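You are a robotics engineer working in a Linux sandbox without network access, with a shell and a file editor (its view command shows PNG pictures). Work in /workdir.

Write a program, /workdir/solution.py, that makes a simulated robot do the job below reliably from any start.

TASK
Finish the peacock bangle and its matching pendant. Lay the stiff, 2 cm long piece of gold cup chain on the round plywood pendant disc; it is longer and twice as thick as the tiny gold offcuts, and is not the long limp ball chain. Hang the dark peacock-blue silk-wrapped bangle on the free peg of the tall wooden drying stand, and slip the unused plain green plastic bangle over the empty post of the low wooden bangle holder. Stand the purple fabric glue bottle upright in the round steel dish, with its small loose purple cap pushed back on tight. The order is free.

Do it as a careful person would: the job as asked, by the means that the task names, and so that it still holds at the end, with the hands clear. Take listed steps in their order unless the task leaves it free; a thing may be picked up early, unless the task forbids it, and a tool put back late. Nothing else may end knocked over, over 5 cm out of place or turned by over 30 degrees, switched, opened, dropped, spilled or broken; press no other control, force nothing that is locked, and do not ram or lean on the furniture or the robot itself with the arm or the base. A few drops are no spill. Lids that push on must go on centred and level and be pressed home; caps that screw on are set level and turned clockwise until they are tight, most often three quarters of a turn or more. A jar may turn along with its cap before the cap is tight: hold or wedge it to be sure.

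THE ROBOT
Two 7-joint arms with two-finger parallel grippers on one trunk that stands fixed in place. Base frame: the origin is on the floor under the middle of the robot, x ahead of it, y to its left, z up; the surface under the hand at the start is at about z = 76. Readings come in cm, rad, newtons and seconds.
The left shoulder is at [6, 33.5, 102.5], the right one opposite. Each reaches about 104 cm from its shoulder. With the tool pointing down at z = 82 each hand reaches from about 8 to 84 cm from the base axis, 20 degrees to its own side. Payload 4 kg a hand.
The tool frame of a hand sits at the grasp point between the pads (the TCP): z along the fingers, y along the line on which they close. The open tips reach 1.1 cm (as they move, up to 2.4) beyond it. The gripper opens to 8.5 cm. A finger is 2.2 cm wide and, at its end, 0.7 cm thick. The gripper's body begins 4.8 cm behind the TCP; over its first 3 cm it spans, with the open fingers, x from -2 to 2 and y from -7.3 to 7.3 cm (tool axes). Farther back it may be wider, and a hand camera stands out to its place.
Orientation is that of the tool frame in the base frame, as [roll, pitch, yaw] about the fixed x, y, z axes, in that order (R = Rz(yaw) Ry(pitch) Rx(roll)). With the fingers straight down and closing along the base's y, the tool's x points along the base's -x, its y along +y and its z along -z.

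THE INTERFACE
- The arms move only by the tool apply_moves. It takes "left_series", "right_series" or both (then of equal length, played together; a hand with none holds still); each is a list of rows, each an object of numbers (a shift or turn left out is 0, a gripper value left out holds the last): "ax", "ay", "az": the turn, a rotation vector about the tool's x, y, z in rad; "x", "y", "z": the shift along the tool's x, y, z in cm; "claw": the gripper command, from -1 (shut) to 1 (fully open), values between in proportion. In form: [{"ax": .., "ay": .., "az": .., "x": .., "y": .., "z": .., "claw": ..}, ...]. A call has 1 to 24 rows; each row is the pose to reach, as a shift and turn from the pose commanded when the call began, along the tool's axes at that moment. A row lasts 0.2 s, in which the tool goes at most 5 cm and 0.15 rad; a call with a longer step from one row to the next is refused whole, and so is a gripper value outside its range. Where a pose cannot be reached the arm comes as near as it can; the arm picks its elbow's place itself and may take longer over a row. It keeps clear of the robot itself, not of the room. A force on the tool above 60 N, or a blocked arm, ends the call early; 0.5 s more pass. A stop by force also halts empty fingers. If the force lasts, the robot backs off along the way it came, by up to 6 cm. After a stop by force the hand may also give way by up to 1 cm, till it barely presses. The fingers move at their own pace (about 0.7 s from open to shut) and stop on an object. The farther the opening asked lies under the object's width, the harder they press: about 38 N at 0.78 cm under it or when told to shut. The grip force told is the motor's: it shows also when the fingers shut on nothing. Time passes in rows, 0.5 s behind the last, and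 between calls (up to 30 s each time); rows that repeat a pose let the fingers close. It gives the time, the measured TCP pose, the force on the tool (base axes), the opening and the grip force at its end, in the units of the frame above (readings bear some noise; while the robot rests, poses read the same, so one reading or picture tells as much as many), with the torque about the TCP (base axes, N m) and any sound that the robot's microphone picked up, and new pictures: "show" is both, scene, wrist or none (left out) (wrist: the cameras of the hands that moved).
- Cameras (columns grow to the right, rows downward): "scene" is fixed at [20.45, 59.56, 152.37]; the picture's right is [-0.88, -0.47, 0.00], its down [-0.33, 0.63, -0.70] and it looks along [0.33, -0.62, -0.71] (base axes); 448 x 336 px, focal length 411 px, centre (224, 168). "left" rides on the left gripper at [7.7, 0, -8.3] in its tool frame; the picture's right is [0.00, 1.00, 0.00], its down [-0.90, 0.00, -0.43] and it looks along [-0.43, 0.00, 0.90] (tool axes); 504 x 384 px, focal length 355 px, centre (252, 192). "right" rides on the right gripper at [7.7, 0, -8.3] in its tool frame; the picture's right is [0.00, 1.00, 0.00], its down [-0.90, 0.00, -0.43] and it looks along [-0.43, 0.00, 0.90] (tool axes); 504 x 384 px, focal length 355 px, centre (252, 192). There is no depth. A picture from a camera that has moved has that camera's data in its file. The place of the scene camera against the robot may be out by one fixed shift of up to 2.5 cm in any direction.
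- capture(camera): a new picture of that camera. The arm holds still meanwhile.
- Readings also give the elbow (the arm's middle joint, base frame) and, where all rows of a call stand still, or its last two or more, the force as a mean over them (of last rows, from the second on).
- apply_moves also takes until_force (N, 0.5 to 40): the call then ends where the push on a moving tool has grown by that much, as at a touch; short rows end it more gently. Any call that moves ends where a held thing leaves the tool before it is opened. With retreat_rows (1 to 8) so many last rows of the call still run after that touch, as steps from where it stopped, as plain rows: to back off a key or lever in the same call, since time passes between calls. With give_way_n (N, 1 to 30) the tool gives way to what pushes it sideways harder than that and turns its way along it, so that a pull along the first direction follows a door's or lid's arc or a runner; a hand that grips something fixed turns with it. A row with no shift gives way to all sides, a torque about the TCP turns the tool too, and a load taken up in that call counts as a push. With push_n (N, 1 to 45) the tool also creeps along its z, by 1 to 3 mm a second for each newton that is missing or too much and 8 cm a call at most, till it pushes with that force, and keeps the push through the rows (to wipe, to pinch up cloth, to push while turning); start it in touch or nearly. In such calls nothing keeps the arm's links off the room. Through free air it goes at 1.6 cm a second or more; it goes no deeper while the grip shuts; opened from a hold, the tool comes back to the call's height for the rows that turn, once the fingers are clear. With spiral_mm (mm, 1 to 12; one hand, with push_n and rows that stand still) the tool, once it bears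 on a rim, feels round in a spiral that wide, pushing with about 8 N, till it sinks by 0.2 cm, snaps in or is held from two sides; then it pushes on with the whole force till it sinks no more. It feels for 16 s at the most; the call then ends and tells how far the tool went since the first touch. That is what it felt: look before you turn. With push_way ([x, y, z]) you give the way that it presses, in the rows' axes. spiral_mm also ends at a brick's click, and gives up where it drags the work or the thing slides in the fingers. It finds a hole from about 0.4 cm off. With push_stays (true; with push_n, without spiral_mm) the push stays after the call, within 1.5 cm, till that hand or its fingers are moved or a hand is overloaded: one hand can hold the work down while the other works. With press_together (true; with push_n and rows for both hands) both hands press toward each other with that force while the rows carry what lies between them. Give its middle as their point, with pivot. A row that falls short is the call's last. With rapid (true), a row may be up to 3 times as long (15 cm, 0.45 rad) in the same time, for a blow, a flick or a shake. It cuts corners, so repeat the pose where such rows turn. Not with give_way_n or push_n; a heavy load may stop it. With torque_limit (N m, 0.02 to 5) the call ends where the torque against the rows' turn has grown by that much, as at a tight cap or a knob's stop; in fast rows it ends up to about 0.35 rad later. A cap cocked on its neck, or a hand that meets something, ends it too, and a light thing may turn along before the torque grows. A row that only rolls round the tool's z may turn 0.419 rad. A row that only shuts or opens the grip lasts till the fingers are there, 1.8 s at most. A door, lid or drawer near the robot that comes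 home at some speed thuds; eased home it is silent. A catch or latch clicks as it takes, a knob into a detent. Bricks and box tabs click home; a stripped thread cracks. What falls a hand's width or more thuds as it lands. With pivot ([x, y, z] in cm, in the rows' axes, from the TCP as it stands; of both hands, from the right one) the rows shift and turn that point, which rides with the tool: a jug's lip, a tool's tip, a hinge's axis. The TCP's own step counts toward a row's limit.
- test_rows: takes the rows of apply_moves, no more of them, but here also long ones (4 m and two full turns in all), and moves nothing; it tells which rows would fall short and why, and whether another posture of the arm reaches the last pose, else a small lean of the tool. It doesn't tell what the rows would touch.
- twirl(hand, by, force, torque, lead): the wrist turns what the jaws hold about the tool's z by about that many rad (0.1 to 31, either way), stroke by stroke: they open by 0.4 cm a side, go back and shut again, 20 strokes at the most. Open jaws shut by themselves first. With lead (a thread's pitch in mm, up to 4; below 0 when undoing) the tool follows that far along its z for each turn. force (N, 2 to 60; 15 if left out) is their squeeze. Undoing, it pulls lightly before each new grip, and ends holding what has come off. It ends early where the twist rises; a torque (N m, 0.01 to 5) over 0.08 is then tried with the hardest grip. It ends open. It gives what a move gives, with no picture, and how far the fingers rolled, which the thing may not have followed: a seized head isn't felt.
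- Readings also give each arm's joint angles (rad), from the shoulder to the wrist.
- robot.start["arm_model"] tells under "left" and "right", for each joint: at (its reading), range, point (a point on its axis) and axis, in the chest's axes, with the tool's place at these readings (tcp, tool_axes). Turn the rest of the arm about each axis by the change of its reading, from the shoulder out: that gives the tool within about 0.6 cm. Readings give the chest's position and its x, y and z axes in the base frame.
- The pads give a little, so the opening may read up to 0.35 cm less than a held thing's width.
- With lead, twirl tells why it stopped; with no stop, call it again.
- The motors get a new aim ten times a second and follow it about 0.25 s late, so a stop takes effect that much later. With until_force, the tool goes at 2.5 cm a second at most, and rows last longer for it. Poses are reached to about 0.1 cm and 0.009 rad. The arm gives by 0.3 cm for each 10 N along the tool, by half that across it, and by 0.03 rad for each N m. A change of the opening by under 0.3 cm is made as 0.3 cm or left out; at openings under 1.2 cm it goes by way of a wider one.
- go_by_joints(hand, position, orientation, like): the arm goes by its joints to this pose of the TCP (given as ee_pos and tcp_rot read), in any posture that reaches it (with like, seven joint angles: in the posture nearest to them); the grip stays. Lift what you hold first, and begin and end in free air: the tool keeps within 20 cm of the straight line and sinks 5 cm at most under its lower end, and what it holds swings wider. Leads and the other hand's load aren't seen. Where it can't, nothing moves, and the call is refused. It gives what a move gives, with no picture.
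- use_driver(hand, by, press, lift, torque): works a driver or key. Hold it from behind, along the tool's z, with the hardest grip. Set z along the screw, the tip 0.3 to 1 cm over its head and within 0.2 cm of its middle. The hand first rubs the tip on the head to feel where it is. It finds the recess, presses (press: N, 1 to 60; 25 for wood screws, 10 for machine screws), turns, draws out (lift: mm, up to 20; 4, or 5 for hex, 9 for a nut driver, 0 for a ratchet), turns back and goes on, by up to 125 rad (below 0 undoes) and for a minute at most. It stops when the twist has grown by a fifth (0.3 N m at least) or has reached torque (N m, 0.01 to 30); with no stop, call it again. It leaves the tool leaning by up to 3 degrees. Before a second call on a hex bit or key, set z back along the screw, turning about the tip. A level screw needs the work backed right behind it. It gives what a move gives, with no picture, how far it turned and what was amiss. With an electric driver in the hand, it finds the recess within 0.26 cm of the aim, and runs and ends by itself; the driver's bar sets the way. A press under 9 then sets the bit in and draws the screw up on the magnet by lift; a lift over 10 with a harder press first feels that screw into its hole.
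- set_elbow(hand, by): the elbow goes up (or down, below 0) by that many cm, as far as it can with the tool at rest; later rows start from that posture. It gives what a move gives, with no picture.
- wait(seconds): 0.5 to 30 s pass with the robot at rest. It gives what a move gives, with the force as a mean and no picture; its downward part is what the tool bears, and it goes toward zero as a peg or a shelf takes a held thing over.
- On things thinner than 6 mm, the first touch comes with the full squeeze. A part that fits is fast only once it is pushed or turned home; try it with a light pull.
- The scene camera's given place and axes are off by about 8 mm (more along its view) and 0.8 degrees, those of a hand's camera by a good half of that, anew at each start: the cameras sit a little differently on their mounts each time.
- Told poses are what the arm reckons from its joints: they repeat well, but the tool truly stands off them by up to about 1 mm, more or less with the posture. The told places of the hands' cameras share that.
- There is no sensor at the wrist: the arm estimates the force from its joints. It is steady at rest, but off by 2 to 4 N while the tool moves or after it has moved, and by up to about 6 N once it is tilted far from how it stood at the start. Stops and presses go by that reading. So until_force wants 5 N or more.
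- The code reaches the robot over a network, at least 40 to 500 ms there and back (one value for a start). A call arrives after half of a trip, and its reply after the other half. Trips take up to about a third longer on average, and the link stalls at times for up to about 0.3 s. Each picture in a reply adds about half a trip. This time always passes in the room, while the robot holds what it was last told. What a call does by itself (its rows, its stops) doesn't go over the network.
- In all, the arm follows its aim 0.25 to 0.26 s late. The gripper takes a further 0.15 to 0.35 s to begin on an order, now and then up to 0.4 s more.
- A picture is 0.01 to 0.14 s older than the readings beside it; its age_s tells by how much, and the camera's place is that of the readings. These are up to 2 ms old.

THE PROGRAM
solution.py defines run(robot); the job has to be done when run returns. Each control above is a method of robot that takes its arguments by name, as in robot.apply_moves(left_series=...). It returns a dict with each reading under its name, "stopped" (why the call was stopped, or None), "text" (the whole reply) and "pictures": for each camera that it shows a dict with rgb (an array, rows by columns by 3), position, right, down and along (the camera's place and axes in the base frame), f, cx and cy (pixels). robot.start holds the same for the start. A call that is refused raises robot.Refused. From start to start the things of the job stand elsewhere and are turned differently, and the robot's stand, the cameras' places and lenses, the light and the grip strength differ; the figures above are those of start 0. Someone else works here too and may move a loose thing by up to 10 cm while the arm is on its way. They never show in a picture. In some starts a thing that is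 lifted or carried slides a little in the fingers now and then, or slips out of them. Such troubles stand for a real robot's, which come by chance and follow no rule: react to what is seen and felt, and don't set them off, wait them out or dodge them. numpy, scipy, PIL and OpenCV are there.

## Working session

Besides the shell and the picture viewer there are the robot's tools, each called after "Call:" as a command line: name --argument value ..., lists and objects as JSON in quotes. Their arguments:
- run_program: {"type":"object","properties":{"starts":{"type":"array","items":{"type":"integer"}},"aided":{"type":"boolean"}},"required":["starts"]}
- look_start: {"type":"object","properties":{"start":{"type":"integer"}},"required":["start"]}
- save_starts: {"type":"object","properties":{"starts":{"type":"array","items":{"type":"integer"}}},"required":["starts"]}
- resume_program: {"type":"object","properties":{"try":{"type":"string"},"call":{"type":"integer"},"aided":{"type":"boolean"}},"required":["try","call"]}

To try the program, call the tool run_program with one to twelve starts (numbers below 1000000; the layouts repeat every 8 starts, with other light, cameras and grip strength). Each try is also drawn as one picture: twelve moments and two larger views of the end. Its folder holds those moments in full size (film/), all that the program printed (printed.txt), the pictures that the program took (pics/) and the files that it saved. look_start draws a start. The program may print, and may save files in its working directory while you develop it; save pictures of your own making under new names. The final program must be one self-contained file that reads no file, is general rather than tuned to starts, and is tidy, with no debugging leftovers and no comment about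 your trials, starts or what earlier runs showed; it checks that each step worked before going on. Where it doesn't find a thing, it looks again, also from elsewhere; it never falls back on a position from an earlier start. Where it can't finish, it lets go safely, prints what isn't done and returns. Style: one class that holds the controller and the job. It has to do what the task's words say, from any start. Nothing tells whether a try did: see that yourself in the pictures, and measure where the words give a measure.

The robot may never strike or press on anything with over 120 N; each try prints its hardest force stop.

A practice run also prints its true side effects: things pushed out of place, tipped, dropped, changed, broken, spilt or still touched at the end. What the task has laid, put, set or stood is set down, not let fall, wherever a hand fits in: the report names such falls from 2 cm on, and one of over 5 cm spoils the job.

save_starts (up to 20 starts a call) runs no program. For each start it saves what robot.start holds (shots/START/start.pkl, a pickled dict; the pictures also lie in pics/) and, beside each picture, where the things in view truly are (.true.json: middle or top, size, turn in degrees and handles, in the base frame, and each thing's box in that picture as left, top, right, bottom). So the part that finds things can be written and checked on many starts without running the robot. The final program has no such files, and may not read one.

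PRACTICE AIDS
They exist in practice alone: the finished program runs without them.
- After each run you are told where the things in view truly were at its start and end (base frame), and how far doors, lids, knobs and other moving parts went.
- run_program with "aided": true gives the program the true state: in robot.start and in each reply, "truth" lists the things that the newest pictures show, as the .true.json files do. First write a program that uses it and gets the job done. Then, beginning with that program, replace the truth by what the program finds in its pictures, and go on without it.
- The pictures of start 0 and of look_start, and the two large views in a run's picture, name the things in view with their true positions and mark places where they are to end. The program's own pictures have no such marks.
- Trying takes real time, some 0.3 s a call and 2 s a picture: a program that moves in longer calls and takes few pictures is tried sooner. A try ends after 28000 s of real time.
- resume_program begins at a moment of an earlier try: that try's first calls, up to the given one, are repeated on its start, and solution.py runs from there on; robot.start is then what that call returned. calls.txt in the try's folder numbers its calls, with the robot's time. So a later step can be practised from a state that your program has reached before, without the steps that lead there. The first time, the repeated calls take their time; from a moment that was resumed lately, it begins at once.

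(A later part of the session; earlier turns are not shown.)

```bash
cd /workdir; cat src/1_head.py src/2_core.py
```

```text
"""Finish the peacock bangle and its pendant with a two-armed robot.

The hand cameras survey the table and are calibrated on its grain. Each thing is a set of convex
parts whose outline is fitted to colour cues in several pictures. Grips and placings are chosen
by the room that they leave to hand and arm, and loads travel just above the table. The bottle is
capped where it has been stood on the bare table, and goes into the dish after that. Every pick
and every placing is checked by eye just before and just after it, and a step that did not work
is planned anew from what is seen.

Lengths are in cm. A pose is a 4 x 4 matrix in the base frame.
"""
import contextlib
import itertools
import warnings
from operator import itemgetter
from types import SimpleNamespace as Record

import cv2
import numpy as np
from scipy.ndimage import (binary_dilation, binary_erosion, map_coordinates, maximum_filter1d,
                           median_filter)
from scipy.optimize import least_squares, minimize
from scipy.spatial import ConvexHull
from scipy.spatial.transform import Rotation

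warnings.filterwarnings('ignore', 'Gimbal lock')             # the angles are valid all the same

HANDS = ('left', 'right')
OTHER = {'left': 'right', 'right': 'left'}
SIDE = {'left': 1, 'right': -1}
AHEAD, LEFT, UP = np.eye(3)
DEGREE = np.pi / 180

TABLE_HEIGHT = 76.0                                          # refined by the calibration
WORK_AREA = ((20, 116), (-62, 62))

# What goes where, in the order of work.
DESTINATIONS = {'cap': 'bottle', 'bottle': 'dish', 'green': 'holder', 'peacock': 'stand',
                'chain': 'disc'}
BANGLES = ('green', 'peacock')
WATCHED = ('bottle', 'cap', 'peacock')                       # the free hand watches these being put
EXPOSED = ('peacock', 'bottle')                              # later steps could knock these down

STAND_OFF = 9.0                                              # a straight approach or retreat
CARRY_HEIGHT = 3.0                                           # of a load's underside over the table
CREEP = np.array([0.92, 0.6, 0.28, -0.04, -0.36])            # openings past a width, to shut softly
TOUCH = 40.0                                                 # the planning cost of a collision
LEAST_MATCH, USUAL_MATCH = 0.4, 0.78                         # of an outline that counts as seen

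# Errors that a fit allows for: shifts along x, y, z and turns about them.
FIXED = (0, 0, 0, 0, 0, 0)
RESTING = (0.5, 0.5, 0, 0, 0, 0.15)
LOOSE = (0.8, 0.8, 0.8, 0.25, 0.25, 0.25)
SLID = (0.4, 0.03, 0.4, 0, 0, 0)
SLID_AND_TURNED = (0.4, 0.03, 0.4, 0, 0.15, 0)

# Camera places (x, y, z) and tool headings and tilts of the left hand's survey; the right mirrors.
SURVEY = ((52, 32, 124, 15, 20), (50, 10, 122, -55, 20), (66, 2, 120, -35, 30),
          (84, 6, 118, -15, 40), (88, 26, 120, 5, 38), (74, 22, 120, 35, 32),
          (64, 20, 114, 55, 30), (48, 30, 116, -5, 45))


def handling(squeeze=0, nods=(0,), convincing=0, **more):
    """Describe how a thing is taken and put.

    contact: where the pads meet its axis; sink: how far their lowest corner goes below that.
    floor: how high they stay over its underside.
    angles: between the fingers and its axis, the best first.
    width: where it is gripped; reads: the openings that prove a grip.
    opening, squeeze: the openings asked before and while it is held.
    convincing: the match that tells it from its look-alikes in a close view.
    nods: the tilts at which it may be let go, as it rights itself from them.
    run_up: the straight last stretch of a placing; play: the error that may be taken out unseen.
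    limits: how far it may end beside, short of and past its goal, and how many degrees askew.
    """
    return Record(squeeze=squeeze, nods=nods, convincing=convincing, **more)


HANDLING = {
    'bottle': handling(contact=7.2, sink=1.3, floor=0.5, angles=(57, 50, 64, 72, 82, 95, 110, 125),
                       width=3.8, reads=(3.2, 4.3), opening=6.0,
                       run_up=4.5, play=1.0, limits=(1.6, 0.7, 0.7, 7)),
    'cap': handling(contact=1.7, sink=0.8, floor=0.2, angles=(55, 47, 63, 75, 90, 105, 120),
                    width=1.2, reads=(0.7, 1.8), opening=2.5,
                    run_up=4.1, play=0.15, limits=(0.7, 0.9, 0.9, 15)),
    'green': handling(contact=0, sink=0.6, floor=0.12, angles=(27, 35, 43, 50),
                      width=6.8, reads=(6.0, 7.4), opening=8.3, nods=(0, -6, 6, -12, 12),
                      run_up=10.0, play=1.5, limits=(3.0, 1.0, 1.0, 25)),
    'peacock': handling(contact=0, sink=0.6, floor=0.12, angles=(35, 27, 43, 50),
                        width=6.9, reads=(4.2, 5.9), opening=8.5, squeeze=4.8, nods=(0, -8, 8),
                        run_up=7.0, play=1.0, limits=(1.7, 3.0, 5.0, 60)),
    'chain': handling(contact=0.2, sink=0, floor=0.4, angles=(0, 8, 16, 24, 32),
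                      width=0.37, reads=(0.28, 0.6), opening=1.6, convincing=0.68,
                      run_up=3.5, play=1.5, limits=(1.8, 0.7, 0.7, 20)),
}


# ---------------------------------------------------------------------------------- geometry

def frame(axes=np.eye(3), place=(0, 0, 0)):
    pose = np.eye(4)
    pose[:3, :3], pose[:3, 3] = axes, place
    return pose


def turn(vector):
    return cv2.Rodrigues(np.array(vector, float))[0]


def turn_vector(axes):
    return Rotation.from_matrix(axes).as_rotvec()


def swing(source, target):
    """The rotation vector that takes one unit vector to another by the shortest way."""
    normal = np.cross(source, target)
    sine = np.linalg.norm(normal)
    return normal * np.arctan2(sine, source @ target) / max(sine, 1e-9)


def wrapped(angle):
    return (angle + np.pi) % (2 * np.pi) - np.pi


def corner_angle(side, other_side, opposite):
    """The angle between two sides of a triangle."""
    return np.arccos((side ** 2 + other_side ** 2 - opposite ** 2) / (2 * side * other_side))


def carried(pose, points):
    return np.asarray(points) @ pose[:3, :3].T + pose[:3, 3]


def shifted(pose, by):
    return frame(pose[:3, :3], pose[:3, 3] + by)


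def apart(first, second):
    """The distance and the angle between two poses."""
    return (np.linalg.norm(first[:3, 3] - second[:3, 3]),
            np.linalg.norm(turn_vector(first[:3, :3].T @ second[:3, :3])))


def between(start, end, stride=3.5):
    """Poses on the straight way from one pose to another, each within one row of the last."""
    distance, angle = apart(start, end)
    count = int(max(distance / stride, angle / 0.12)) + 1
    vector = turn_vector(start[:3, :3].T @ end[:3, :3])
    return [frame(start[:3, :3] @ turn(vector * share),
                  start[:3, 3] + (end[:3, 3] - start[:3, 3]) * share)
            for share in np.arange(1, count + 1) / count]


def along(stations, stride=3.5):
    """Poses on the straight ways from each station to the next."""
    return [pose for leg in zip(stations, stations[1:]) for pose in between(*leg, stride)]


def drawn_back(tool, by):
    return shifted(tool, -by * tool[:3, 2])


def leaning(heading, tilt, flipped=False):
    """Tool axes with the fingers leaning from straight down towards a heading.

    The camera is on the upper side of the hand, or on the lower side when flipped.
    """
    down = np.diag([-1, 1, -1] if flipped else [1, -1, -1])
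    return turn(UP * heading) @ turn(-LEFT * tilt) @ down


def from_segment(points, start, end):
    """The distances of points from a line segment."""
    line = end - start
    share = np.clip((points - start) @ line / (line @ line), 0, 1)
    return np.linalg.norm(points - start - share[:, None] * line, axis=1)


def ramp(values, low, high):
    return np.clip((values - low) / (high - low), 0, 1)


def paint(canvas, pixels, value):
    """Fill the convex hull of some pixel positions."""
    hull = cv2.convexHull(np.round(np.clip(pixels, -5e3, 5e3) * 16).astype(np.int32))
    cv2.fillConvexPoly(canvas, hull, value, cv2.LINE_8, 4)


# ------------------------------------------------------------------------------------ shapes

def block(x, y, z):
    return np.array(list(itertools.product(x, y, z)), float)


def revolved(sections, angles=np.arange(20) * np.pi / 10):
    """Corners of (radius, height) sections turned about z."""
    return np.array([[r * np.cos(a), r * np.sin(a), z] for r, z in sections for a in angles])


def hollow(sections, count=20):
    """A ring with this cross-section, as convex pieces."""
    return [revolved(sections, np.array([i, i + 1]) * 2 * np.pi / count) for i in range(count)]


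def rod(radius, start, end):
    start, end = np.array(start, float), np.array(end, float)
    length = np.linalg.norm(end - start)
    pose = frame(turn(swing(UP, (end - start) / length)), start)
    return carried(pose, revolved([(radius, 0), (radius, length)]))


def skin(parts, spacing=0.4):
    """Points that cover the surfaces of convex parts."""
    points = []
    for corners in parts:
        for a, b, c in corners[ConvexHull(corners).simplices]:
            steps = int(max(map(np.linalg.norm, (a - b, b - c, c - a))) / spacing) + 1
            i, j = np.tril_indices(steps + 1)
            points.append(a + np.outer(i / steps, b - a) + np.outer(j / steps, c - b))
    points = np.concatenate(points)
    return points[np.unique(np.round(points / spacing), axis=0, return_index=True)[1]]


def thing(title, parts, rests, level, round_when_upright=True, solid=None, aloof=1, vague=()):
    """Describe a thing.

    parts: (colour cue, corners) of its convex parts; the first cue is its main colour.
    rests: (axes, height of its origin) for each way in which it may lie, the safest first.
    level: the height in its own frame at which its main colour is looked for.
    solid: its parts as an obstacle, if they differ from those that are seen.
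    aloof: how much its main colour just beside its outline counts against a match.
    vague: colours that shade or lettering give its main colour; they count neither way.
    """
    corners = np.concatenate([part for _, part in parts])
    low, high = corners.min(axis=0), corners.max(axis=0)
    return Record(title=title, parts=parts, rests=rests, level=level, corners=corners,
                  colours=list(dict.fromkeys(colour for colour, _ in parts)),
                  middle=(low + high) / 2, extent=high - low, size=np.linalg.norm(high - low),
                  round_when_upright=round_when_upright, aloof=aloof, vague=vague,
                  points=skin(solid or [part for _, part in parts]))


def from_thing(points, name, pose):
    """The distances of points from the cylinder that a thing fills."""
    shape = THINGS[name]
    x, y, z = (carried(np.linalg.inv(pose), points) - shape.middle).T
    beyond = np.array([np.hypot(x, y), abs(z)]) - shape.extent[::2, None] / 2
    return np.hypot(*np.maximum(beyond, 0))


UPRIGHT, LYING, MIRRORED = np.eye(3), turn(LEFT * np.pi / 2), np.diag([1, -1, 1])
PEG_TIP, PEG_RADIUS = np.array([-5.5, -5.5, 16.2]), 0.5      # the free peg runs along +x
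POST_FOOT, POST_HEIGHT = np.array([-4.6, 0, 1.4]), 7.7       # the empty post
DISH_FLOOR, DISC_TOP, CAP_SEAT, NOZZLE_TIP = 0.7, 0.3, 12.1, 14.6
CAP = revolved([(0.7, 0), (0.45, 3)])
BANGLE_BORE = 3.1
BANGLE = hollow([(BANGLE_BORE, -0.58), (BANGLE_BORE, 0.58), (3.45, 0.35), (3.45, -0.35)])

THINGS = {
    'bottle': thing(
        'glue bottle',
        [('purple', revolved([(1.9, 0), (1.9, 9.9)])),
         ('white', revolved([(1.9, 9.9), (1.7, 10.4), (1.15, 10.8)])),
         ('white', revolved([(1.15, 10.8), (1.15, CAP_SEAT)])),
         ('white', revolved([(0.48, CAP_SEAT), (0.13, NOZZLE_TIP)]))],
        [(LYING, 1.9), (UPRIGHT, 0), (turn(LEFT * 65 * DEGREE), 2.4)], 5,
        vague=('black', 'white')),
    'cap': thing(
        'glue cap', [('purple', CAP)],
        [(turn(LEFT * 95 * DEGREE), 0.7), (UPRIGHT, 0)], 1.5, vague=('black',)),
    'green': thing(
        'green bangle', [('green', part) for part in BANGLE], [(UPRIGHT, 0.6), (UPRIGHT, 2)], 0),
    'peacock': thing(
        'peacock bangle', [('peacock', part) for part in BANGLE], [(UPRIGHT, 0.6), (UPRIGHT, 2)], 0,
        vague=('grey',)),
    'stand': thing(
        'drying stand',
        [('wood', block((-6, 6), (-10, 10), (0, 1.4))),
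         ('wood', block((3.5, 5.5), (-1.25, 1.25), (1.4, 15))),
         ('wood', block((3.5, 5.5), (-7.5, 7.5), (15, 17.5))),
         ('wood', rod(PEG_RADIUS, PEG_TIP, PEG_TIP + 9 * AHEAD)),
         ('wood', rod(PEG_RADIUS, (-5.5, 5.5, 16.2), (3.5, 5.5, 16.2))),
         ('thing', rod(3.6, (-3.4, 5.5, 13.7), (2.6, 5.5, 13.7)))],
        [(UPRIGHT, 0), (MIRRORED, 0)], 1.4, round_when_upright=False),
    'holder': thing(
        'bangle holder',
        [('wood', block((-9.5, 9.5), (-5, 5), (0, 1.4))),
         ('wood', rod(0.9, POST_FOOT, POST_FOOT + POST_HEIGHT * UP)),
         ('wood', rod(0.9, (4.6, 0, 7.5), (4.6, 0, 9.1))),
         ('thing', rod(3.4, (4.6, 0, 1.4), (4.6, 0, 7.5)))],
        [(UPRIGHT, 0)], 1.4, round_when_upright=False),
    'dish': thing(
        'steel dish', [('thing', revolved([(3.2, 1), (4.75, 3.1)]))], [(UPRIGHT, 0)], 3.1,
        solid=hollow([(2.6, DISH_FLOOR), (3.4, 0), (4.6, 3.1), (4.75, 3.1)])),
    'disc': thing(
        'pendant disc', [('wood', revolved([(3, 0), (3, DISC_TOP)]))], [(UPRIGHT, 0)], DISC_TOP),
    'chain': thing(
        'cup chain', [('gold', block((-1, 1), (-0.19, 0.19), (0, 0.35)))],
        [(UPRIGHT, 0), (UPRIGHT, DISC_TOP)], 0.2, round_when_upright=False, aloof=3),
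}
CAPPED_BOTTLE = THINGS['bottle'].parts[:-1] + [('purple', CAP + CAP_SEAT * UP)]


# -------------------------------------------------------------------------------------- hand

CAMERA_PLACE = np.array([7.7, 0, -8.3])                      # in the tool frame
PAD_HALF_WIDTH, FULL_OPENING, LINK_RADIUS = 1.1, 8.5, 4.8


def tip_reach(opening):
    """How far the finger tips stand beyond the tool's centre; their links swing on an arc."""
    return np.sqrt(5.75 ** 2 - (opening / 2 - 0.55) ** 2) - 3.3


def hand_boxes(opening):
    """The hand as rounded boxes in the tool frame, and the room that each should keep."""
    tip, half = tip_reach(opening), opening / 2
    finger = [((-1.1, 1.1), (half, half + 0.65), (tip - 3.75, tip), 0, 0.5),
              ((-0.8, 0.8), (half + 0.65, half + 1.25), (tip - 4.5, tip - 0.5), 0, 0.5),
              ((-1.5, 1.5), (half, half + 3), (tip - 6.2, tip - 3.75), 0, 1.2),
              ((-2, 2), (0.8 * half, 5.6 + 0.2 * opening), (-9.8, tip - 6), 0, 1.5)]
    body = [((-2, 2), (-2.5, 2.5), (-10, -4.8), 0, 1.5),
            ((-5.4, -3), (-2, 2), (-12, -8.2), 0, 2),
            ((4, 10), (-1.3, 1.3), (-11.7, -8.3), 0, 2),
            ((3.5, 8), (-4.6, 4.6), (-16.4, -14.2), 0, 2.5),
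            ((0, 0), (0, 0), (-25, -11), 3.9, 2.5),
            ((0, 0), (0, 0), (-31, -28), 5.5, 3)]
    mirror = [(x, (-y[1], -y[0]), z, radius, room) for x, y, z, radius, room in finger]
    boxes = finger + mirror + body
    limits = np.array([box[:3] for box in boxes], float)
    return Record(middle=limits.mean(axis=2), half=np.ptp(limits, axis=2) / 2,
                  radius=np.array([box[3] for box in boxes]),
                  room=np.array([box[4] for box in boxes]))


def hand_parts(opening, margin):
    """The corners of the hand's boxes, grown by a margin."""
    boxes = hand_boxes(opening)
    halves = boxes.half + boxes.radius[:, None] + margin
    return boxes.middle[:, None] + halves[:, None] * block((-1, 1), (-1, 1), (-1, 1))


# ------------------------------------------------------------------------------------ colour

TABLE_COLOUR = np.array([0.66, 1, 0.92])


def white_balance(pictures):
    """Channel gains that bring the green table top to its reference colour."""
    pixels = np.concatenate([cv2.blur(rgb, (5, 5))[::6, ::6].reshape(-1, 3) for rgb in pictures])
    pixels = pixels + 1.0
    red, green = pixels[:, 0], pixels[:, 1]
    table = pixels[(green > 1.12 * red) & (green > 40) & (green < 130)]
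    return TABLE_COLOUR / np.median(table / table[:, 1:2], axis=0) if len(table) else np.ones(3)


def colour_cues(rgb, gains):
    """For each colour, how much every pixel looks like it (0 to 1); 'thing' is all but table."""
    gains = gains.astype(np.float32)
    image = cv2.GaussianBlur(rgb.astype(np.float32), (0, 0), 0.7) * gains
    logs = np.log(image + 6)
    red, blue = logs[..., 0] - logs[..., 1], logs[..., 2] - logs[..., 1]
    yellow = np.log((image[..., 0] + 20) / (image[..., 2] + 20))
    spot = cv2.getStructuringElement(cv2.MORPH_ELLIPSE, (17, 17))
    thin_yellow = cv2.morphologyEx(yellow, cv2.MORPH_TOPHAT, spot)
    thin_dark = cv2.morphologyEx(np.log(image[..., 2] + 20), cv2.MORPH_BLACKHAT, spot)
    gold_on_table = ramp(thin_yellow, 0.15, 0.7) * ramp(yellow, -0.1, 0.15)
    gold_on_wood = (ramp(thin_yellow, 0.08, 0.25) * ramp(thin_dark, 0.15, 0.4)
                    * ramp(yellow - thin_yellow, 0, 0.1))
    purple = ramp(blue, 0.2, 0.45) * ramp(red, -0.1, 0.05) * ramp(blue - red, -0.1, 0.1)
    green = ramp(red, -0.5, -0.75) * ramp(blue, -0.18, -0.32)
    green_by_wood = ramp(red, -0.15, -0.3) * ramp(blue, -0.35, -0.5)
    teal = ramp(red, -0.55, -0.75) * ramp(blue - 0.22 * red, -0.06, 0.04)
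    slate = ramp(blue, 0.02, 0.09) * ramp(red, -0.05, -0.15)
    bright, light = image.min(axis=2), cv2.blur(image.max(axis=2), (3, 3))
    warm = ramp(red, -0.28, -0.16)
    return {
        'purple': cv2.morphologyEx(purple, cv2.MORPH_CLOSE, np.ones((7, 7))),
        'green': np.maximum(green, green_by_wood),
        'peacock': np.maximum(teal, slate) * ramp(blue, 0.4, 0.3),
        'gold': np.maximum(gold_on_table, gold_on_wood) * ramp(blue, 0.1, 0) * ramp(red, 0.8, 0.6),
        'white': warm * ramp(bright, 35, 65) * ramp(abs(blue + 0.03), 0.27, 0.17),
        'black': ramp(light, 38, 24) * ramp(red, -0.2, -0.1),
        'grey': ramp(light, 75, 55) * ramp(abs(red + 0.07), 0.27, 0.17),
        'wood': warm * np.maximum(ramp(blue, -0.08, -0.18), ramp(bright, 170, 200)),
        'thing': np.maximum.reduce([warm, ramp(blue, 0.08, 0.2), ramp(blue, -0.25, -0.35),
                                    ramp(red, -0.65, -0.85)]),
    }


class Setback(Exception):
    """A step did not work out and has to be planned anew."""


class BangleJob:
    """The controller and the job."""

    def __init__(self, robot):
        self.robot = robot
        self.state = dict(robot.start)
        self.random = np.random.default_rng(0)
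        self.table, self.table_edge = TABLE_HEIGHT, WORK_AREA[0][0]
        self.mounts = {hand: np.eye(4) for hand in HANDS}    # corrections of the told cameras
        self.gains = {hand: np.ones(3) for hand in HANDS}
        self.arms = {hand: self.measure_arm(robot.start['arm_model'][hand]) for hand in HANDS}
        self.clutter = np.empty((0, 3))                      # points on all that is not the job's
        self.places = {}                                     # poses of the things that lie free
        self.threads = np.empty((0, 3))                      # where they lie on the green bangle
        self.snags = 0                                       # how often one came up with it
        self.held = None                                     # name, hand and pose in the tool
        self.last_seen = {}                                  # where things were before they went
        self.way_out = None                                  # hand and stations to back off along
        self.capped = False                                  # the cap has been heard to snap on
        self.calibrated = False
        self.spare_surveys = 0
        self.false_leads = []                                # names and places that led to nothing
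        self.failed = []                                     # hands and poses that did not work

    # -------------------------------------------------------------------------------- readings

    def call(self, control, **arguments):
        reply = getattr(self.robot, control)(**arguments)
        self.state.update(reply)
        if self.held and self.held.name == 'cap' and 'snap' in reply['text']:
            self.capped = True
        return reply

    def tool(self, hand):
        axes = Rotation.from_euler('xyz', self.state[hand + '_tcp_rot']).as_matrix()
        return frame(axes, self.state[hand + '_ee_pos'])

    def opening(self, hand):
        return float(np.clip(self.state[hand + '_opening'], 0, FULL_OPENING))

    def is_laden(self, hand):
        return self.held is not None and self.held.hand == hand

    def load(self, tool):
        """The corners of the held thing for a pose of the tool."""
        return carried(tool @ self.held.grip, THINGS[self.held.name].corners)

    def feels_held(self):
        hand = self.held.hand
        return self.opening(hand) > 0.2 and self.state[hand + '_grasp_force'] > 1

    def squash(self):
        """The share of its width that the held thing keeps between the pads."""
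        rule = HANDLING[self.held.name]
        return self.opening(self.held.hand) / rule.width if rule.squeeze else 1

    def known(self):
        """The poses of all things whose place is known, the held one included."""
        if not self.held:
            return dict(self.places)
        return {**self.places, self.held.name: self.tool(self.held.hand) @ self.held.grip}

    def known_parts(self, but=None):
        return [carried(pose, corners) for name, pose in self.known().items() if name != but
                for _, corners in THINGS[name].parts]

    def measure_arm(self, model):
        """An arm's shoulder, the lengths of its links, and points on its upper arm when parked."""
        shoulder, elbow, wrist, tool = \
            np.array(model['point'][1::2] + [model['tcp']]) + self.state['chest position']
        upper = np.linalg.norm(elbow - shoulder)
        return Record(shoulder=shoulder, upper=upper, fore=np.linalg.norm(wrist - elbow),
                      hand=np.linalg.norm(tool - wrist),
                      parked=skin([rod(LINK_RADIUS + 4, shoulder, shoulder + upper * UP)], 2.5))

    def arm_parts(self, hand, margin):
        """An arm as it stands, as short convex parts."""
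        tool, arm = self.tool(hand), self.arms[hand]
        parts = list(carried(tool, hand_parts(self.opening(hand), margin)))
        joints = [tool[:3, 3] - arm.hand * tool[:3, 2], self.state[hand + '_elbow'],
                  arm.shoulder, arm.shoulder - 28 * UP]
        for start, end in zip(joints, joints[1:]):
            stations = np.linspace(start, end, 9)
            parts += [rod(LINK_RADIUS + 1 + margin, a, b) for a, b in zip(stations, stations[1:])]
        return parts
```

```bash
cd /workdir; cat src/3_vision.py
```

```text
    # -------------------------------------------------------------------------------- pictures

    def as_view(self, hand, picture):
        """A picture with its camera's pose and the robot's own shape at that moment."""
        axes = np.column_stack([picture[key] for key in ('right', 'down', 'along')])
        lens = np.array([[picture['f'], 0, picture['cx'] - 0.5],
                         [0, picture['f'], picture['cy'] - 0.5], [0, 0, 1]])
        return Record(hand=hand, rgb=picture['rgb'], lens=lens, cues=None, hidden=None,
                      told=frame(axes, picture['position']),
                      robot_parts=[part for h in HANDS for part in self.arm_parts(h, 0.15)])

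    def capture(self, hand):
        return self.as_view(hand, self.call('capture', camera=hand)['pictures'][hand])

    def camera(self, view):
        return view.told @ self.mounts[view.hand]

    def projector(self, view):
        """The 3 x 4 matrix from the base frame to a picture's homogeneous pixels."""
        return view.lens @ np.linalg.inv(self.camera(view))[:3]

    def cover(self, view, parts):
        """The pixels that some convex parts cover."""
        canvas, projector = np.zeros(view.rgb.shape[:2], np.uint8), self.projector(view)
        for corners in parts:
            seen = carried(projector, corners)
            if seen[:, 2].min() > 1:
                paint(canvas, seen[:, :2] / seen[:, 2:], 1)
        return canvas > 0

    def cue(self, view, colour):
        if view.cues is None:
            view.cues = colour_cues(view.rgb, self.gains[view.hand])
        return view.cues[colour]

    def hidden(self, view, parts=()):
        """The pixels that the robot or some more parts cover."""
        if view.hidden is None:
            view.hidden = self.cover(view, view.robot_parts)
        return view.hidden | self.cover(view, parts)

    def calibrate(self, views):
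        """Find how the hand cameras sit, and the table's height, from its grain in many views."""
        for hand in HANDS:
            self.gains[hand] = white_balance([view.rgb for view in views if view.hand == hand])
        sift, matcher = cv2.SIFT_create(1500, contrastThreshold=0.01), cv2.BFMatcher()
        features = []
        for view in views:
            table = cv2.blur(self.cue(view, 'thing'), (9, 9)) < 0.2
            grey = cv2.cvtColor(view.rgb, cv2.COLOR_RGB2GRAY)
            keys, codes = sift.detectAndCompute(grey, table.astype(np.uint8))
            if len(keys) >= 10:
                pixels = np.array([[key.pt[0] - 0.25, key.pt[1] - 0.25, 1] for key in keys])
                features.append((view, pixels @ np.linalg.inv(view.lens).T, codes))

        def apply(errors):
            for hand, error in zip(HANDS, errors[:12].reshape(2, 6)):
                self.mounts[hand] = frame(turn(error[3:]), error[:3])
            self.table = TABLE_HEIGHT + errors[12]

        def on_table(view, rays):
            camera = self.camera(view)
            rays = rays @ camera[:3, :3].T
            return camera[:2, 3] + rays[:, :2] * (self.table - camera[2, 3]) / rays[:, 2:]

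        pairs = []
        for (one, rays, codes), (two, other_rays, other_codes) in \
                itertools.combinations(features, 2):
            matches = np.array([(best.queryIdx, best.trainIdx) for best, second
                                in matcher.knnMatch(codes, other_codes, k=2)
                                if best.distance < 0.8 * second.distance], int).reshape(-1, 2)
            a, b = rays[matches[:, 0]], other_rays[matches[:, 1]]
            spots, other_spots = on_table(one, a), on_table(two, b)
            near = np.flatnonzero(np.linalg.norm(spots - other_spots, axis=1) < 4)
            if len(near) >= 10:
                agree = cv2.estimateAffine2D(spots[near], other_spots[near],
                                             ransacReprojThreshold=0.2)[1]
                kept = self.random.permutation(near[agree.ravel() > 0])[:40]
                if len(kept) >= 10:
                    pairs.append((one, a[kept], two, b[kept]))

        def residuals(errors):
            apply(errors)
            expected = np.array(([0.5] * 3 + [0.01] * 3) * 2 + [0.04])
            return np.concatenate([(on_table(one, a) - on_table(two, b)).ravel()
                                   for one, a, two, b in pairs] + [0.1 * errors / expected])

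        apply(least_squares(residuals, np.zeros(13), loss='soft_l1', f_scale=0.1).x)

    def from_above(self, view, image, height, cell):
        """A picture laid out on a level plane over the work area; rows run along y."""
        (x0, x1), (y0, y1) = WORK_AREA
        plane = np.array([[cell, 0, x0], [0, cell, y0], [0, 0, height], [0, 0, 1]])
        size = int((x1 - x0) / cell), int((y1 - y0) / cell)
        return cv2.warpPerspective(image.astype(np.float32), self.projector(view) @ plane, size,
                                   flags=cv2.INTER_LINEAR | cv2.WARP_INVERSE_MAP)

    def fused(self, views, layers, height, cell):
        """The mean of (values, validity) layers on a level plane, and how many views see it."""
        total = sum(self.from_above(view, np.dstack([values * valid, valid]), height, cell)
                    for view, (values, valid) in zip(views, layers))
        return total[..., 0] / np.maximum(total[..., 1], 0.5), total[..., 1]

    def map_clutter(self, views):
        """Carve away all space through which the table is seen; what stays is in the way."""
        cell, heights = 0.5, self.table + np.arange(0.5, 20, 0.8)
        layers = [(self.cue(view, 'thing') > 0.5,
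                   ~binary_dilation(self.hidden(view, self.known_parts()), iterations=4))
                  for view in views]
        share, count = np.stack([self.fused(views, layers, z, cell) for z in heights], axis=-1)
        solid = np.logical_and.accumulate((share > 0.8) & (count > 0.9), axis=2)
        bare = ((share[..., 0] < 0.3) & (count[..., 0] > 0.9)).sum(axis=0) * cell > 20
        self.table_edge = WORK_AREA[0][0] + bare.argmax() * cell
        solid[:, :bare.argmax() + 3] = False                 # the floor before that edge
        y, x, z = np.nonzero(solid & ~binary_erosion(solid))
        self.clutter = np.column_stack([WORK_AREA[0][0] + x * cell, WORK_AREA[1][0] + y * cell,
                                        heights[z]])

    # -------------------------------------------------------------------------- fitting outlines

    def purple_ground(self, view):
        """The pixels in which the bottle's label, or its image in the dish, may show."""
        label, *neck = (carried(self.places['bottle'], part) for _, part in THINGS['bottle'].parts)
        parts = [label]
        if self.is_done('bottle'):
            parts.append(carried(self.places['dish'], THINGS['dish'].corners))
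        ground = binary_dilation(self.cover(view, parts), iterations=5)
        return ground & ~binary_erosion(self.cover(view, neck), iterations=5)

    def patch(self, view, name, pose, margin):
        """A cut of a view round a thing: its colour cues, and where they can be believed."""
        shape, projector = THINGS[name], self.projector(view)
        seen = carried(projector, carried(pose, shape.corners))
        if seen[:, 2].min() < 2:
            return None
        pixels, per_cm = seen[:, :2] / seen[:, 2:], view.lens[0, 0] / seen[:, 2].mean()
        low, high = pixels.min(axis=0) - margin * per_cm, pixels.max(axis=0) + margin * per_cm
        if (high < 0).any() or (low > view.rgb.shape[1::-1]).any():
            return None
        zoom = 140 / (high - low).max()
        cut = np.array([[zoom, 0, -zoom * low[0]], [0, zoom, -zoom * low[1]], [0, 0, 1]])
        size = tuple(int(length) for length in (high - low) * zoom + 1)
        eye = self.camera(view)[:3, 3]
        parts = CAPPED_BOTTLE if name == 'bottle' and self.capped else shape.parts
        others, layers = self.known_parts(but=name), []
        for colour in shape.colours + ['thing']:
            own = carried(pose, np.concatenate(
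                [corners for cue, corners in parts if colour in (cue, 'thing')]))
            farthest, lowest = np.linalg.norm(own - eye, axis=1).max(), own[:, 2].min()
            before = [part for part in others if colour in ('wood', 'thing') or (
                part[:, 2].max() > lowest + 0.3
                and np.linalg.norm(part - eye, axis=1).min() < farthest)]
            cue, valid = self.cue(view, colour), ~self.hidden(view, before)
            if colour in ('purple', 'green'):                # the robot never has these colours
                valid |= (cue > 0.5) & ~self.cover(view, before)
            for vague in shape.vague if colour == shape.colours[0] else ():
                valid &= self.cue(view, vague) <= cue + 0.2
            if self.held and self.held.name == name == 'cap':
                valid &= ~self.purple_ground(view)
            layers.append(cv2.warpAffine(np.dstack([cue * valid, valid]), cut[:2], size))
        eye = carried(np.linalg.inv(pose), eye)
        parts = sorted(parts, reverse=True, key=lambda part: np.linalg.norm(
            eye - np.clip(eye, part[1].min(axis=0), part[1].max(axis=0))))
        ends = np.cumsum([len(corners) for _, corners in parts])
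        patch = Record(projector=cut @ projector, per_cm=per_cm * zoom, detail=per_cm,
                       hits=np.array(layers)[:-1, ..., 0], valid=np.array(layers)[:-1, ..., 1],
                       clutter=layers[-1][..., 0],
                       corners=np.concatenate([corners for _, corners in parts]),
                       parts=[(shape.colours.index(colour) + 1, slice(end - len(corners), end))
                              for (colour, corners), end in zip(parts, ends)])
        labels = self.outline(patch, pose)
        patch.visible = self.inside(labels, patch.valid) / max((labels > 0).sum(), 1)
        return patch

    @staticmethod
    def outline(patch, pose):
        """The thing drawn into a patch: 0 outside, else the number of the part's colour."""
        seen = carried(patch.projector @ pose, patch.corners)
        pixels = seen[:, :2] / np.maximum(seen[:, 2:], 1)
        labels = np.zeros(patch.valid.shape[1:], np.uint8)
        for label, corners in patch.parts:
            paint(labels, pixels[corners], label)
        return labels

    @staticmethod
    def inside(labels, layers):
        return sum(float(np.vdot(layer, (labels == i + 1).astype(np.float32)))
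                   for i, layer in enumerate(layers))

    def fit(self, name, pose, views, spread, axes=np.eye(3)):
        """Move a thing's outline onto its colours in the best of the views.

        spread gives the errors to expect in three shifts along and three turns about the given
        axes; 0 holds one fixed. The match is the share of the outline that has the thing's
        colours, less the share of its surroundings that has them too.
        """
        spread = np.array(spread, float)
        if THINGS[name].round_when_upright:
            spread[3:] *= abs(pose[:3, 2] @ axes) < 0.99
        margin = 0.8 + 1.5 * spread[:3].max() + 0.3 * spread[3:].max() * THINGS[name].size
        patches = [patch for patch in (self.patch(view, name, pose, margin) for view in views)
                   if patch and patch.visible > 0.08]
        patches = sorted(patches, key=lambda p: -p.visible ** 2 * p.detail)[:5]
        if not patches:
            return Record(pose=pose, match=0.0, visible=0.0, cluttered=0.0)
        free, middle = np.flatnonzero(spread), carried(pose, THINGS[name].middle)
        area = sum(self.inside(self.outline(p, pose), p.valid) / p.per_cm ** 2 for p in patches)

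        def moved(steps):
            change = np.zeros(6)
            change[free] = steps * spread[free]
            rotation = turn(axes @ change[3:])
            return frame(rotation, middle - rotation @ middle + axes @ change[:3]) @ pose

        def misfit(steps, weights):
            trial = moved(steps)
            gain = sum(self.inside(self.outline(patch, trial), layers) / patch.per_cm ** 2
                       for patch, layers in zip(patches, weights))
            return 0.005 * steps @ steps - gain / area

        steps = np.zeros(len(free))
        for blur, stride in ((0.5 * spread[:3].max(), 0.7), (0.02, 0.2)) if len(free) else ():
            weights = [[cv2.GaussianBlur(layer, (0, 0), blur * patch.per_cm)
                        for layer in 2 * patch.hits - patch.valid] for patch in patches]
            simplex = np.vstack([steps, steps + stride * np.eye(len(free))])
            steps = minimize(misfit, steps, (weights,), 'Nelder-Mead', options=dict(
                initial_simplex=simplex, xatol=0.03, fatol=1, maxfev=50 * len(free))).x
        pose, sums = moved(steps), np.zeros(7)
        for patch in patches:
            labels = self.outline(patch, pose)
            gap = cv2.distanceTransform((labels == 0).astype(np.uint8), cv2.DIST_L2, 3)
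            rim = (gap > 0.25 * patch.per_cm) & (gap < 0.8 * patch.per_cm)
            sums += np.array([self.inside(labels, patch.hits), self.inside(labels, patch.valid),
                              patch.hits[0][rim].sum(), patch.valid[0][rim].sum(),
                              patch.clutter[rim].sum(), rim.sum(),
                              (labels > 0).sum()]) / patch.per_cm ** 2
        hits, valid, rim_hits, rim_valid, rim_clutter, rim_whole, whole = sums
        match = hits / (valid + 1e-6) - THINGS[name].aloof * rim_hits / (rim_valid + 1e-6)
        return Record(pose=pose, match=match, visible=valid / (whole + 1e-6),
                      cluttered=rim_clutter / (rim_whole + 1e-6))

    def plainest_fit(self, name, pose, views, spreads, axes=np.eye(3)):
        """The best of some fits with ever more freedom; a freer one has to match clearly better."""
        fits = [self.fit(name, pose, views, spread, axes) for spread in spreads]
        return fits[np.argmax([fit.match - 0.1 * rank for rank, fit in enumerate(fits)])]

    def guesses(self, name, views):
        """Poses in which a thing's shape from above suits its main colour, the best first."""
        shape = THINGS[name]
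        cell = min(0.4, shape.size / 16)
        alike = [carried(pose, corners) for other, pose in self.known().items()
                 for colour, corners in THINGS[other].parts if colour == shape.colours[0]]
        layers = [(self.cue(view, shape.colours[0]), ~self.hidden(view, alike)) for view in views]
        reach = int((shape.size / 2 + 1.5) / cell)
        found = []
        for rest, lift in shape.rests:
            height = self.table + lift + shape.level * rest[2, 2]
            colour, count = self.fused(views, layers, height, cell)
            turns = 1 if shape.round_when_upright and rest is UPRIGHT else 24
            poses, scores = [], []
            for yaw in np.arange(turns) * 2 * np.pi / turns:
                axes = turn(UP * yaw) @ rest
                pose = frame(axes, -(axes @ shape.middle) * [1, 1, 0])
                stamp = np.zeros((2 * reach + 1, 2 * reach + 1), np.uint8)
                for cue, corners in shape.parts:
                    if cue == shape.colours[0] and corners[:, 2].min() < shape.level:
                        paint(stamp, carried(pose, corners)[:, :2] / cell + reach, 1)
                gap = cv2.distanceTransform(1 - stamp, cv2.DIST_L2, 3) * cell
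                rim = (gap > 0.2) & (gap < 0.5 + 2 * cell)
                kernel = (stamp / stamp.sum() - shape.aloof * rim / rim.sum()).astype(np.float32)
                scores.append(cv2.filter2D(colour, -1, kernel, borderType=cv2.BORDER_CONSTANT))
                poses.append(pose)
            best = np.max(scores, axis=0) * np.clip(0.4 + 0.3 * count, 0, 1)
            for _ in range(3):
                y, x = np.unravel_index(best.argmax(), best.shape)
                if best[y, x] < 0.15:
                    break
                index = np.argmax([score[y, x] for score in scores])
                place = [WORK_AREA[0][0] + x * cell, WORK_AREA[1][0] + y * cell, self.table + lift]
                for i in {index, (index + turns // 2) % turns}:
                    found.append((best[y, x], shifted(poses[i], place)))
                cv2.circle(best, (int(x), int(y)), int(0.5 * shape.size / cell), 0, -1)
        found.sort(key=lambda guess: -guess[0])
        return [pose for score, pose in found if score > 0.6 * found[0][0]][:8]

    def search(self, name, views):
        """Find a thing anywhere in some views, and note where it is. True if it was found."""
        self.places.pop(name, None)
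        views = [view for view in views if view.told[2, 2] < -0.55]
        fits = [self.fit(name, pose, views, RESTING) for pose in self.guesses(name, views)]
        if name in DESTINATIONS and name != 'chain':
            if fits:                                         # it may lean on something
                best = max(fits, key=lambda fit: fit.match)
                fits.append(self.fit(name, best.pose, views, LOOSE))
                fits[-1].match -= 0.1
            if DESTINATIONS[name] in self.places:            # or have fallen into its place
                goal = self.goal(name)
                pose = frame(turn(swing(UP, goal.axis)), goal.place)
                fits.append(self.plainest_fit(name, pose, views, (RESTING, LOOSE)))
                fits[-1].match -= 0.05
        ranks = [fit.match * min(1, 2 * fit.visible) - 0.5 * fit.cluttered
                 - self.unlikeliness(name, fit.pose) for fit in fits]
        if fits and max(ranks) > LEAST_MATCH:
            self.adopt(name, fits[np.argmax(ranks)].pose)
            self.clutter = self.clutter[from_thing(self.clutter, name, self.places[name]) > 0.5]
            if name == 'green':
                self.threads = self.threads_on(self.places[name], views, 0.028)
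        return name in self.places

    def unlikeliness(self, name, pose):
        """What counts against a find: to be far from the last sight, out of reach or misleading."""
        middle = carried(pose, THINGS[name].middle)
        distance = np.linalg.norm((middle - self.last_seen.get(name, middle))[:2])
        return (0.2 * ramp(distance, 12, 24) + 0.3 * ramp(np.hypot(*middle[:2]), 92, 104)
                + 0.15 * self.times_misled(name, pose))

    def times_misled(self, name, pose):
        """How often a find at about this place has led to nothing."""
        shape = THINGS[name]
        return sum(other == name and from_thing(carried(pose, [shape.middle]), name, lead)[0] < 1
                   for other, lead in self.false_leads)

    def threads_on(self, bangle, views, contrast, heights=(0.55,)):
        """The places where something pale lies across the green bangle's wall."""
        sections = [(BANGLE_BORE + 0.08, height * np.sign(bangle[2, 2])) for height in heights]
        wall = carried(bangle, revolved(sections, np.arange(240) * np.pi / 120))
        spikes = []
        for view in views:
            seen = carried(self.projector(view), wall)
            pixels = (seen[:, 1::-1] / seen[:, 2:]).T.reshape(2, len(heights), -1)
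            image = cv2.GaussianBlur(view.rgb, (0, 0), 0.6) + 10.0
            pale = map_coordinates(image[..., 0] / image[..., 1], pixels, order=1)
            usual = median_filter(pale, (1, 21), mode='wrap')
            hidden = map_coordinates(self.hidden(view), pixels, order=0, cval=1)
            spikes.append(np.ma.array(pale - usual, mask=hidden))
        return wall[np.ma.median(np.ma.array(spikes), axis=0).filled(0).ravel() > contrast]

    def confirm(self, name, views, spreads=(RESTING,), least=0):
        """Whether a thing is still seen about where it was; if so its pose is refined."""
        fit = self.plainest_fit(name, self.places[name], views, spreads)
        if fit.match < max(least, LEAST_MATCH) or fit.visible < 0.1:
            return False
        self.adopt(name, fit.pose)
        return True

    def adopt(self, name, pose):
        self.places[name] = pose
        if name == 'bottle' and self.at_goal(name):          # the dish's floor is level
            x, y, _ = carried(pose, THINGS[name].middle)
            self.places[name] = frame(UPRIGHT, [x, y, self.goal(name).place[2]])
```

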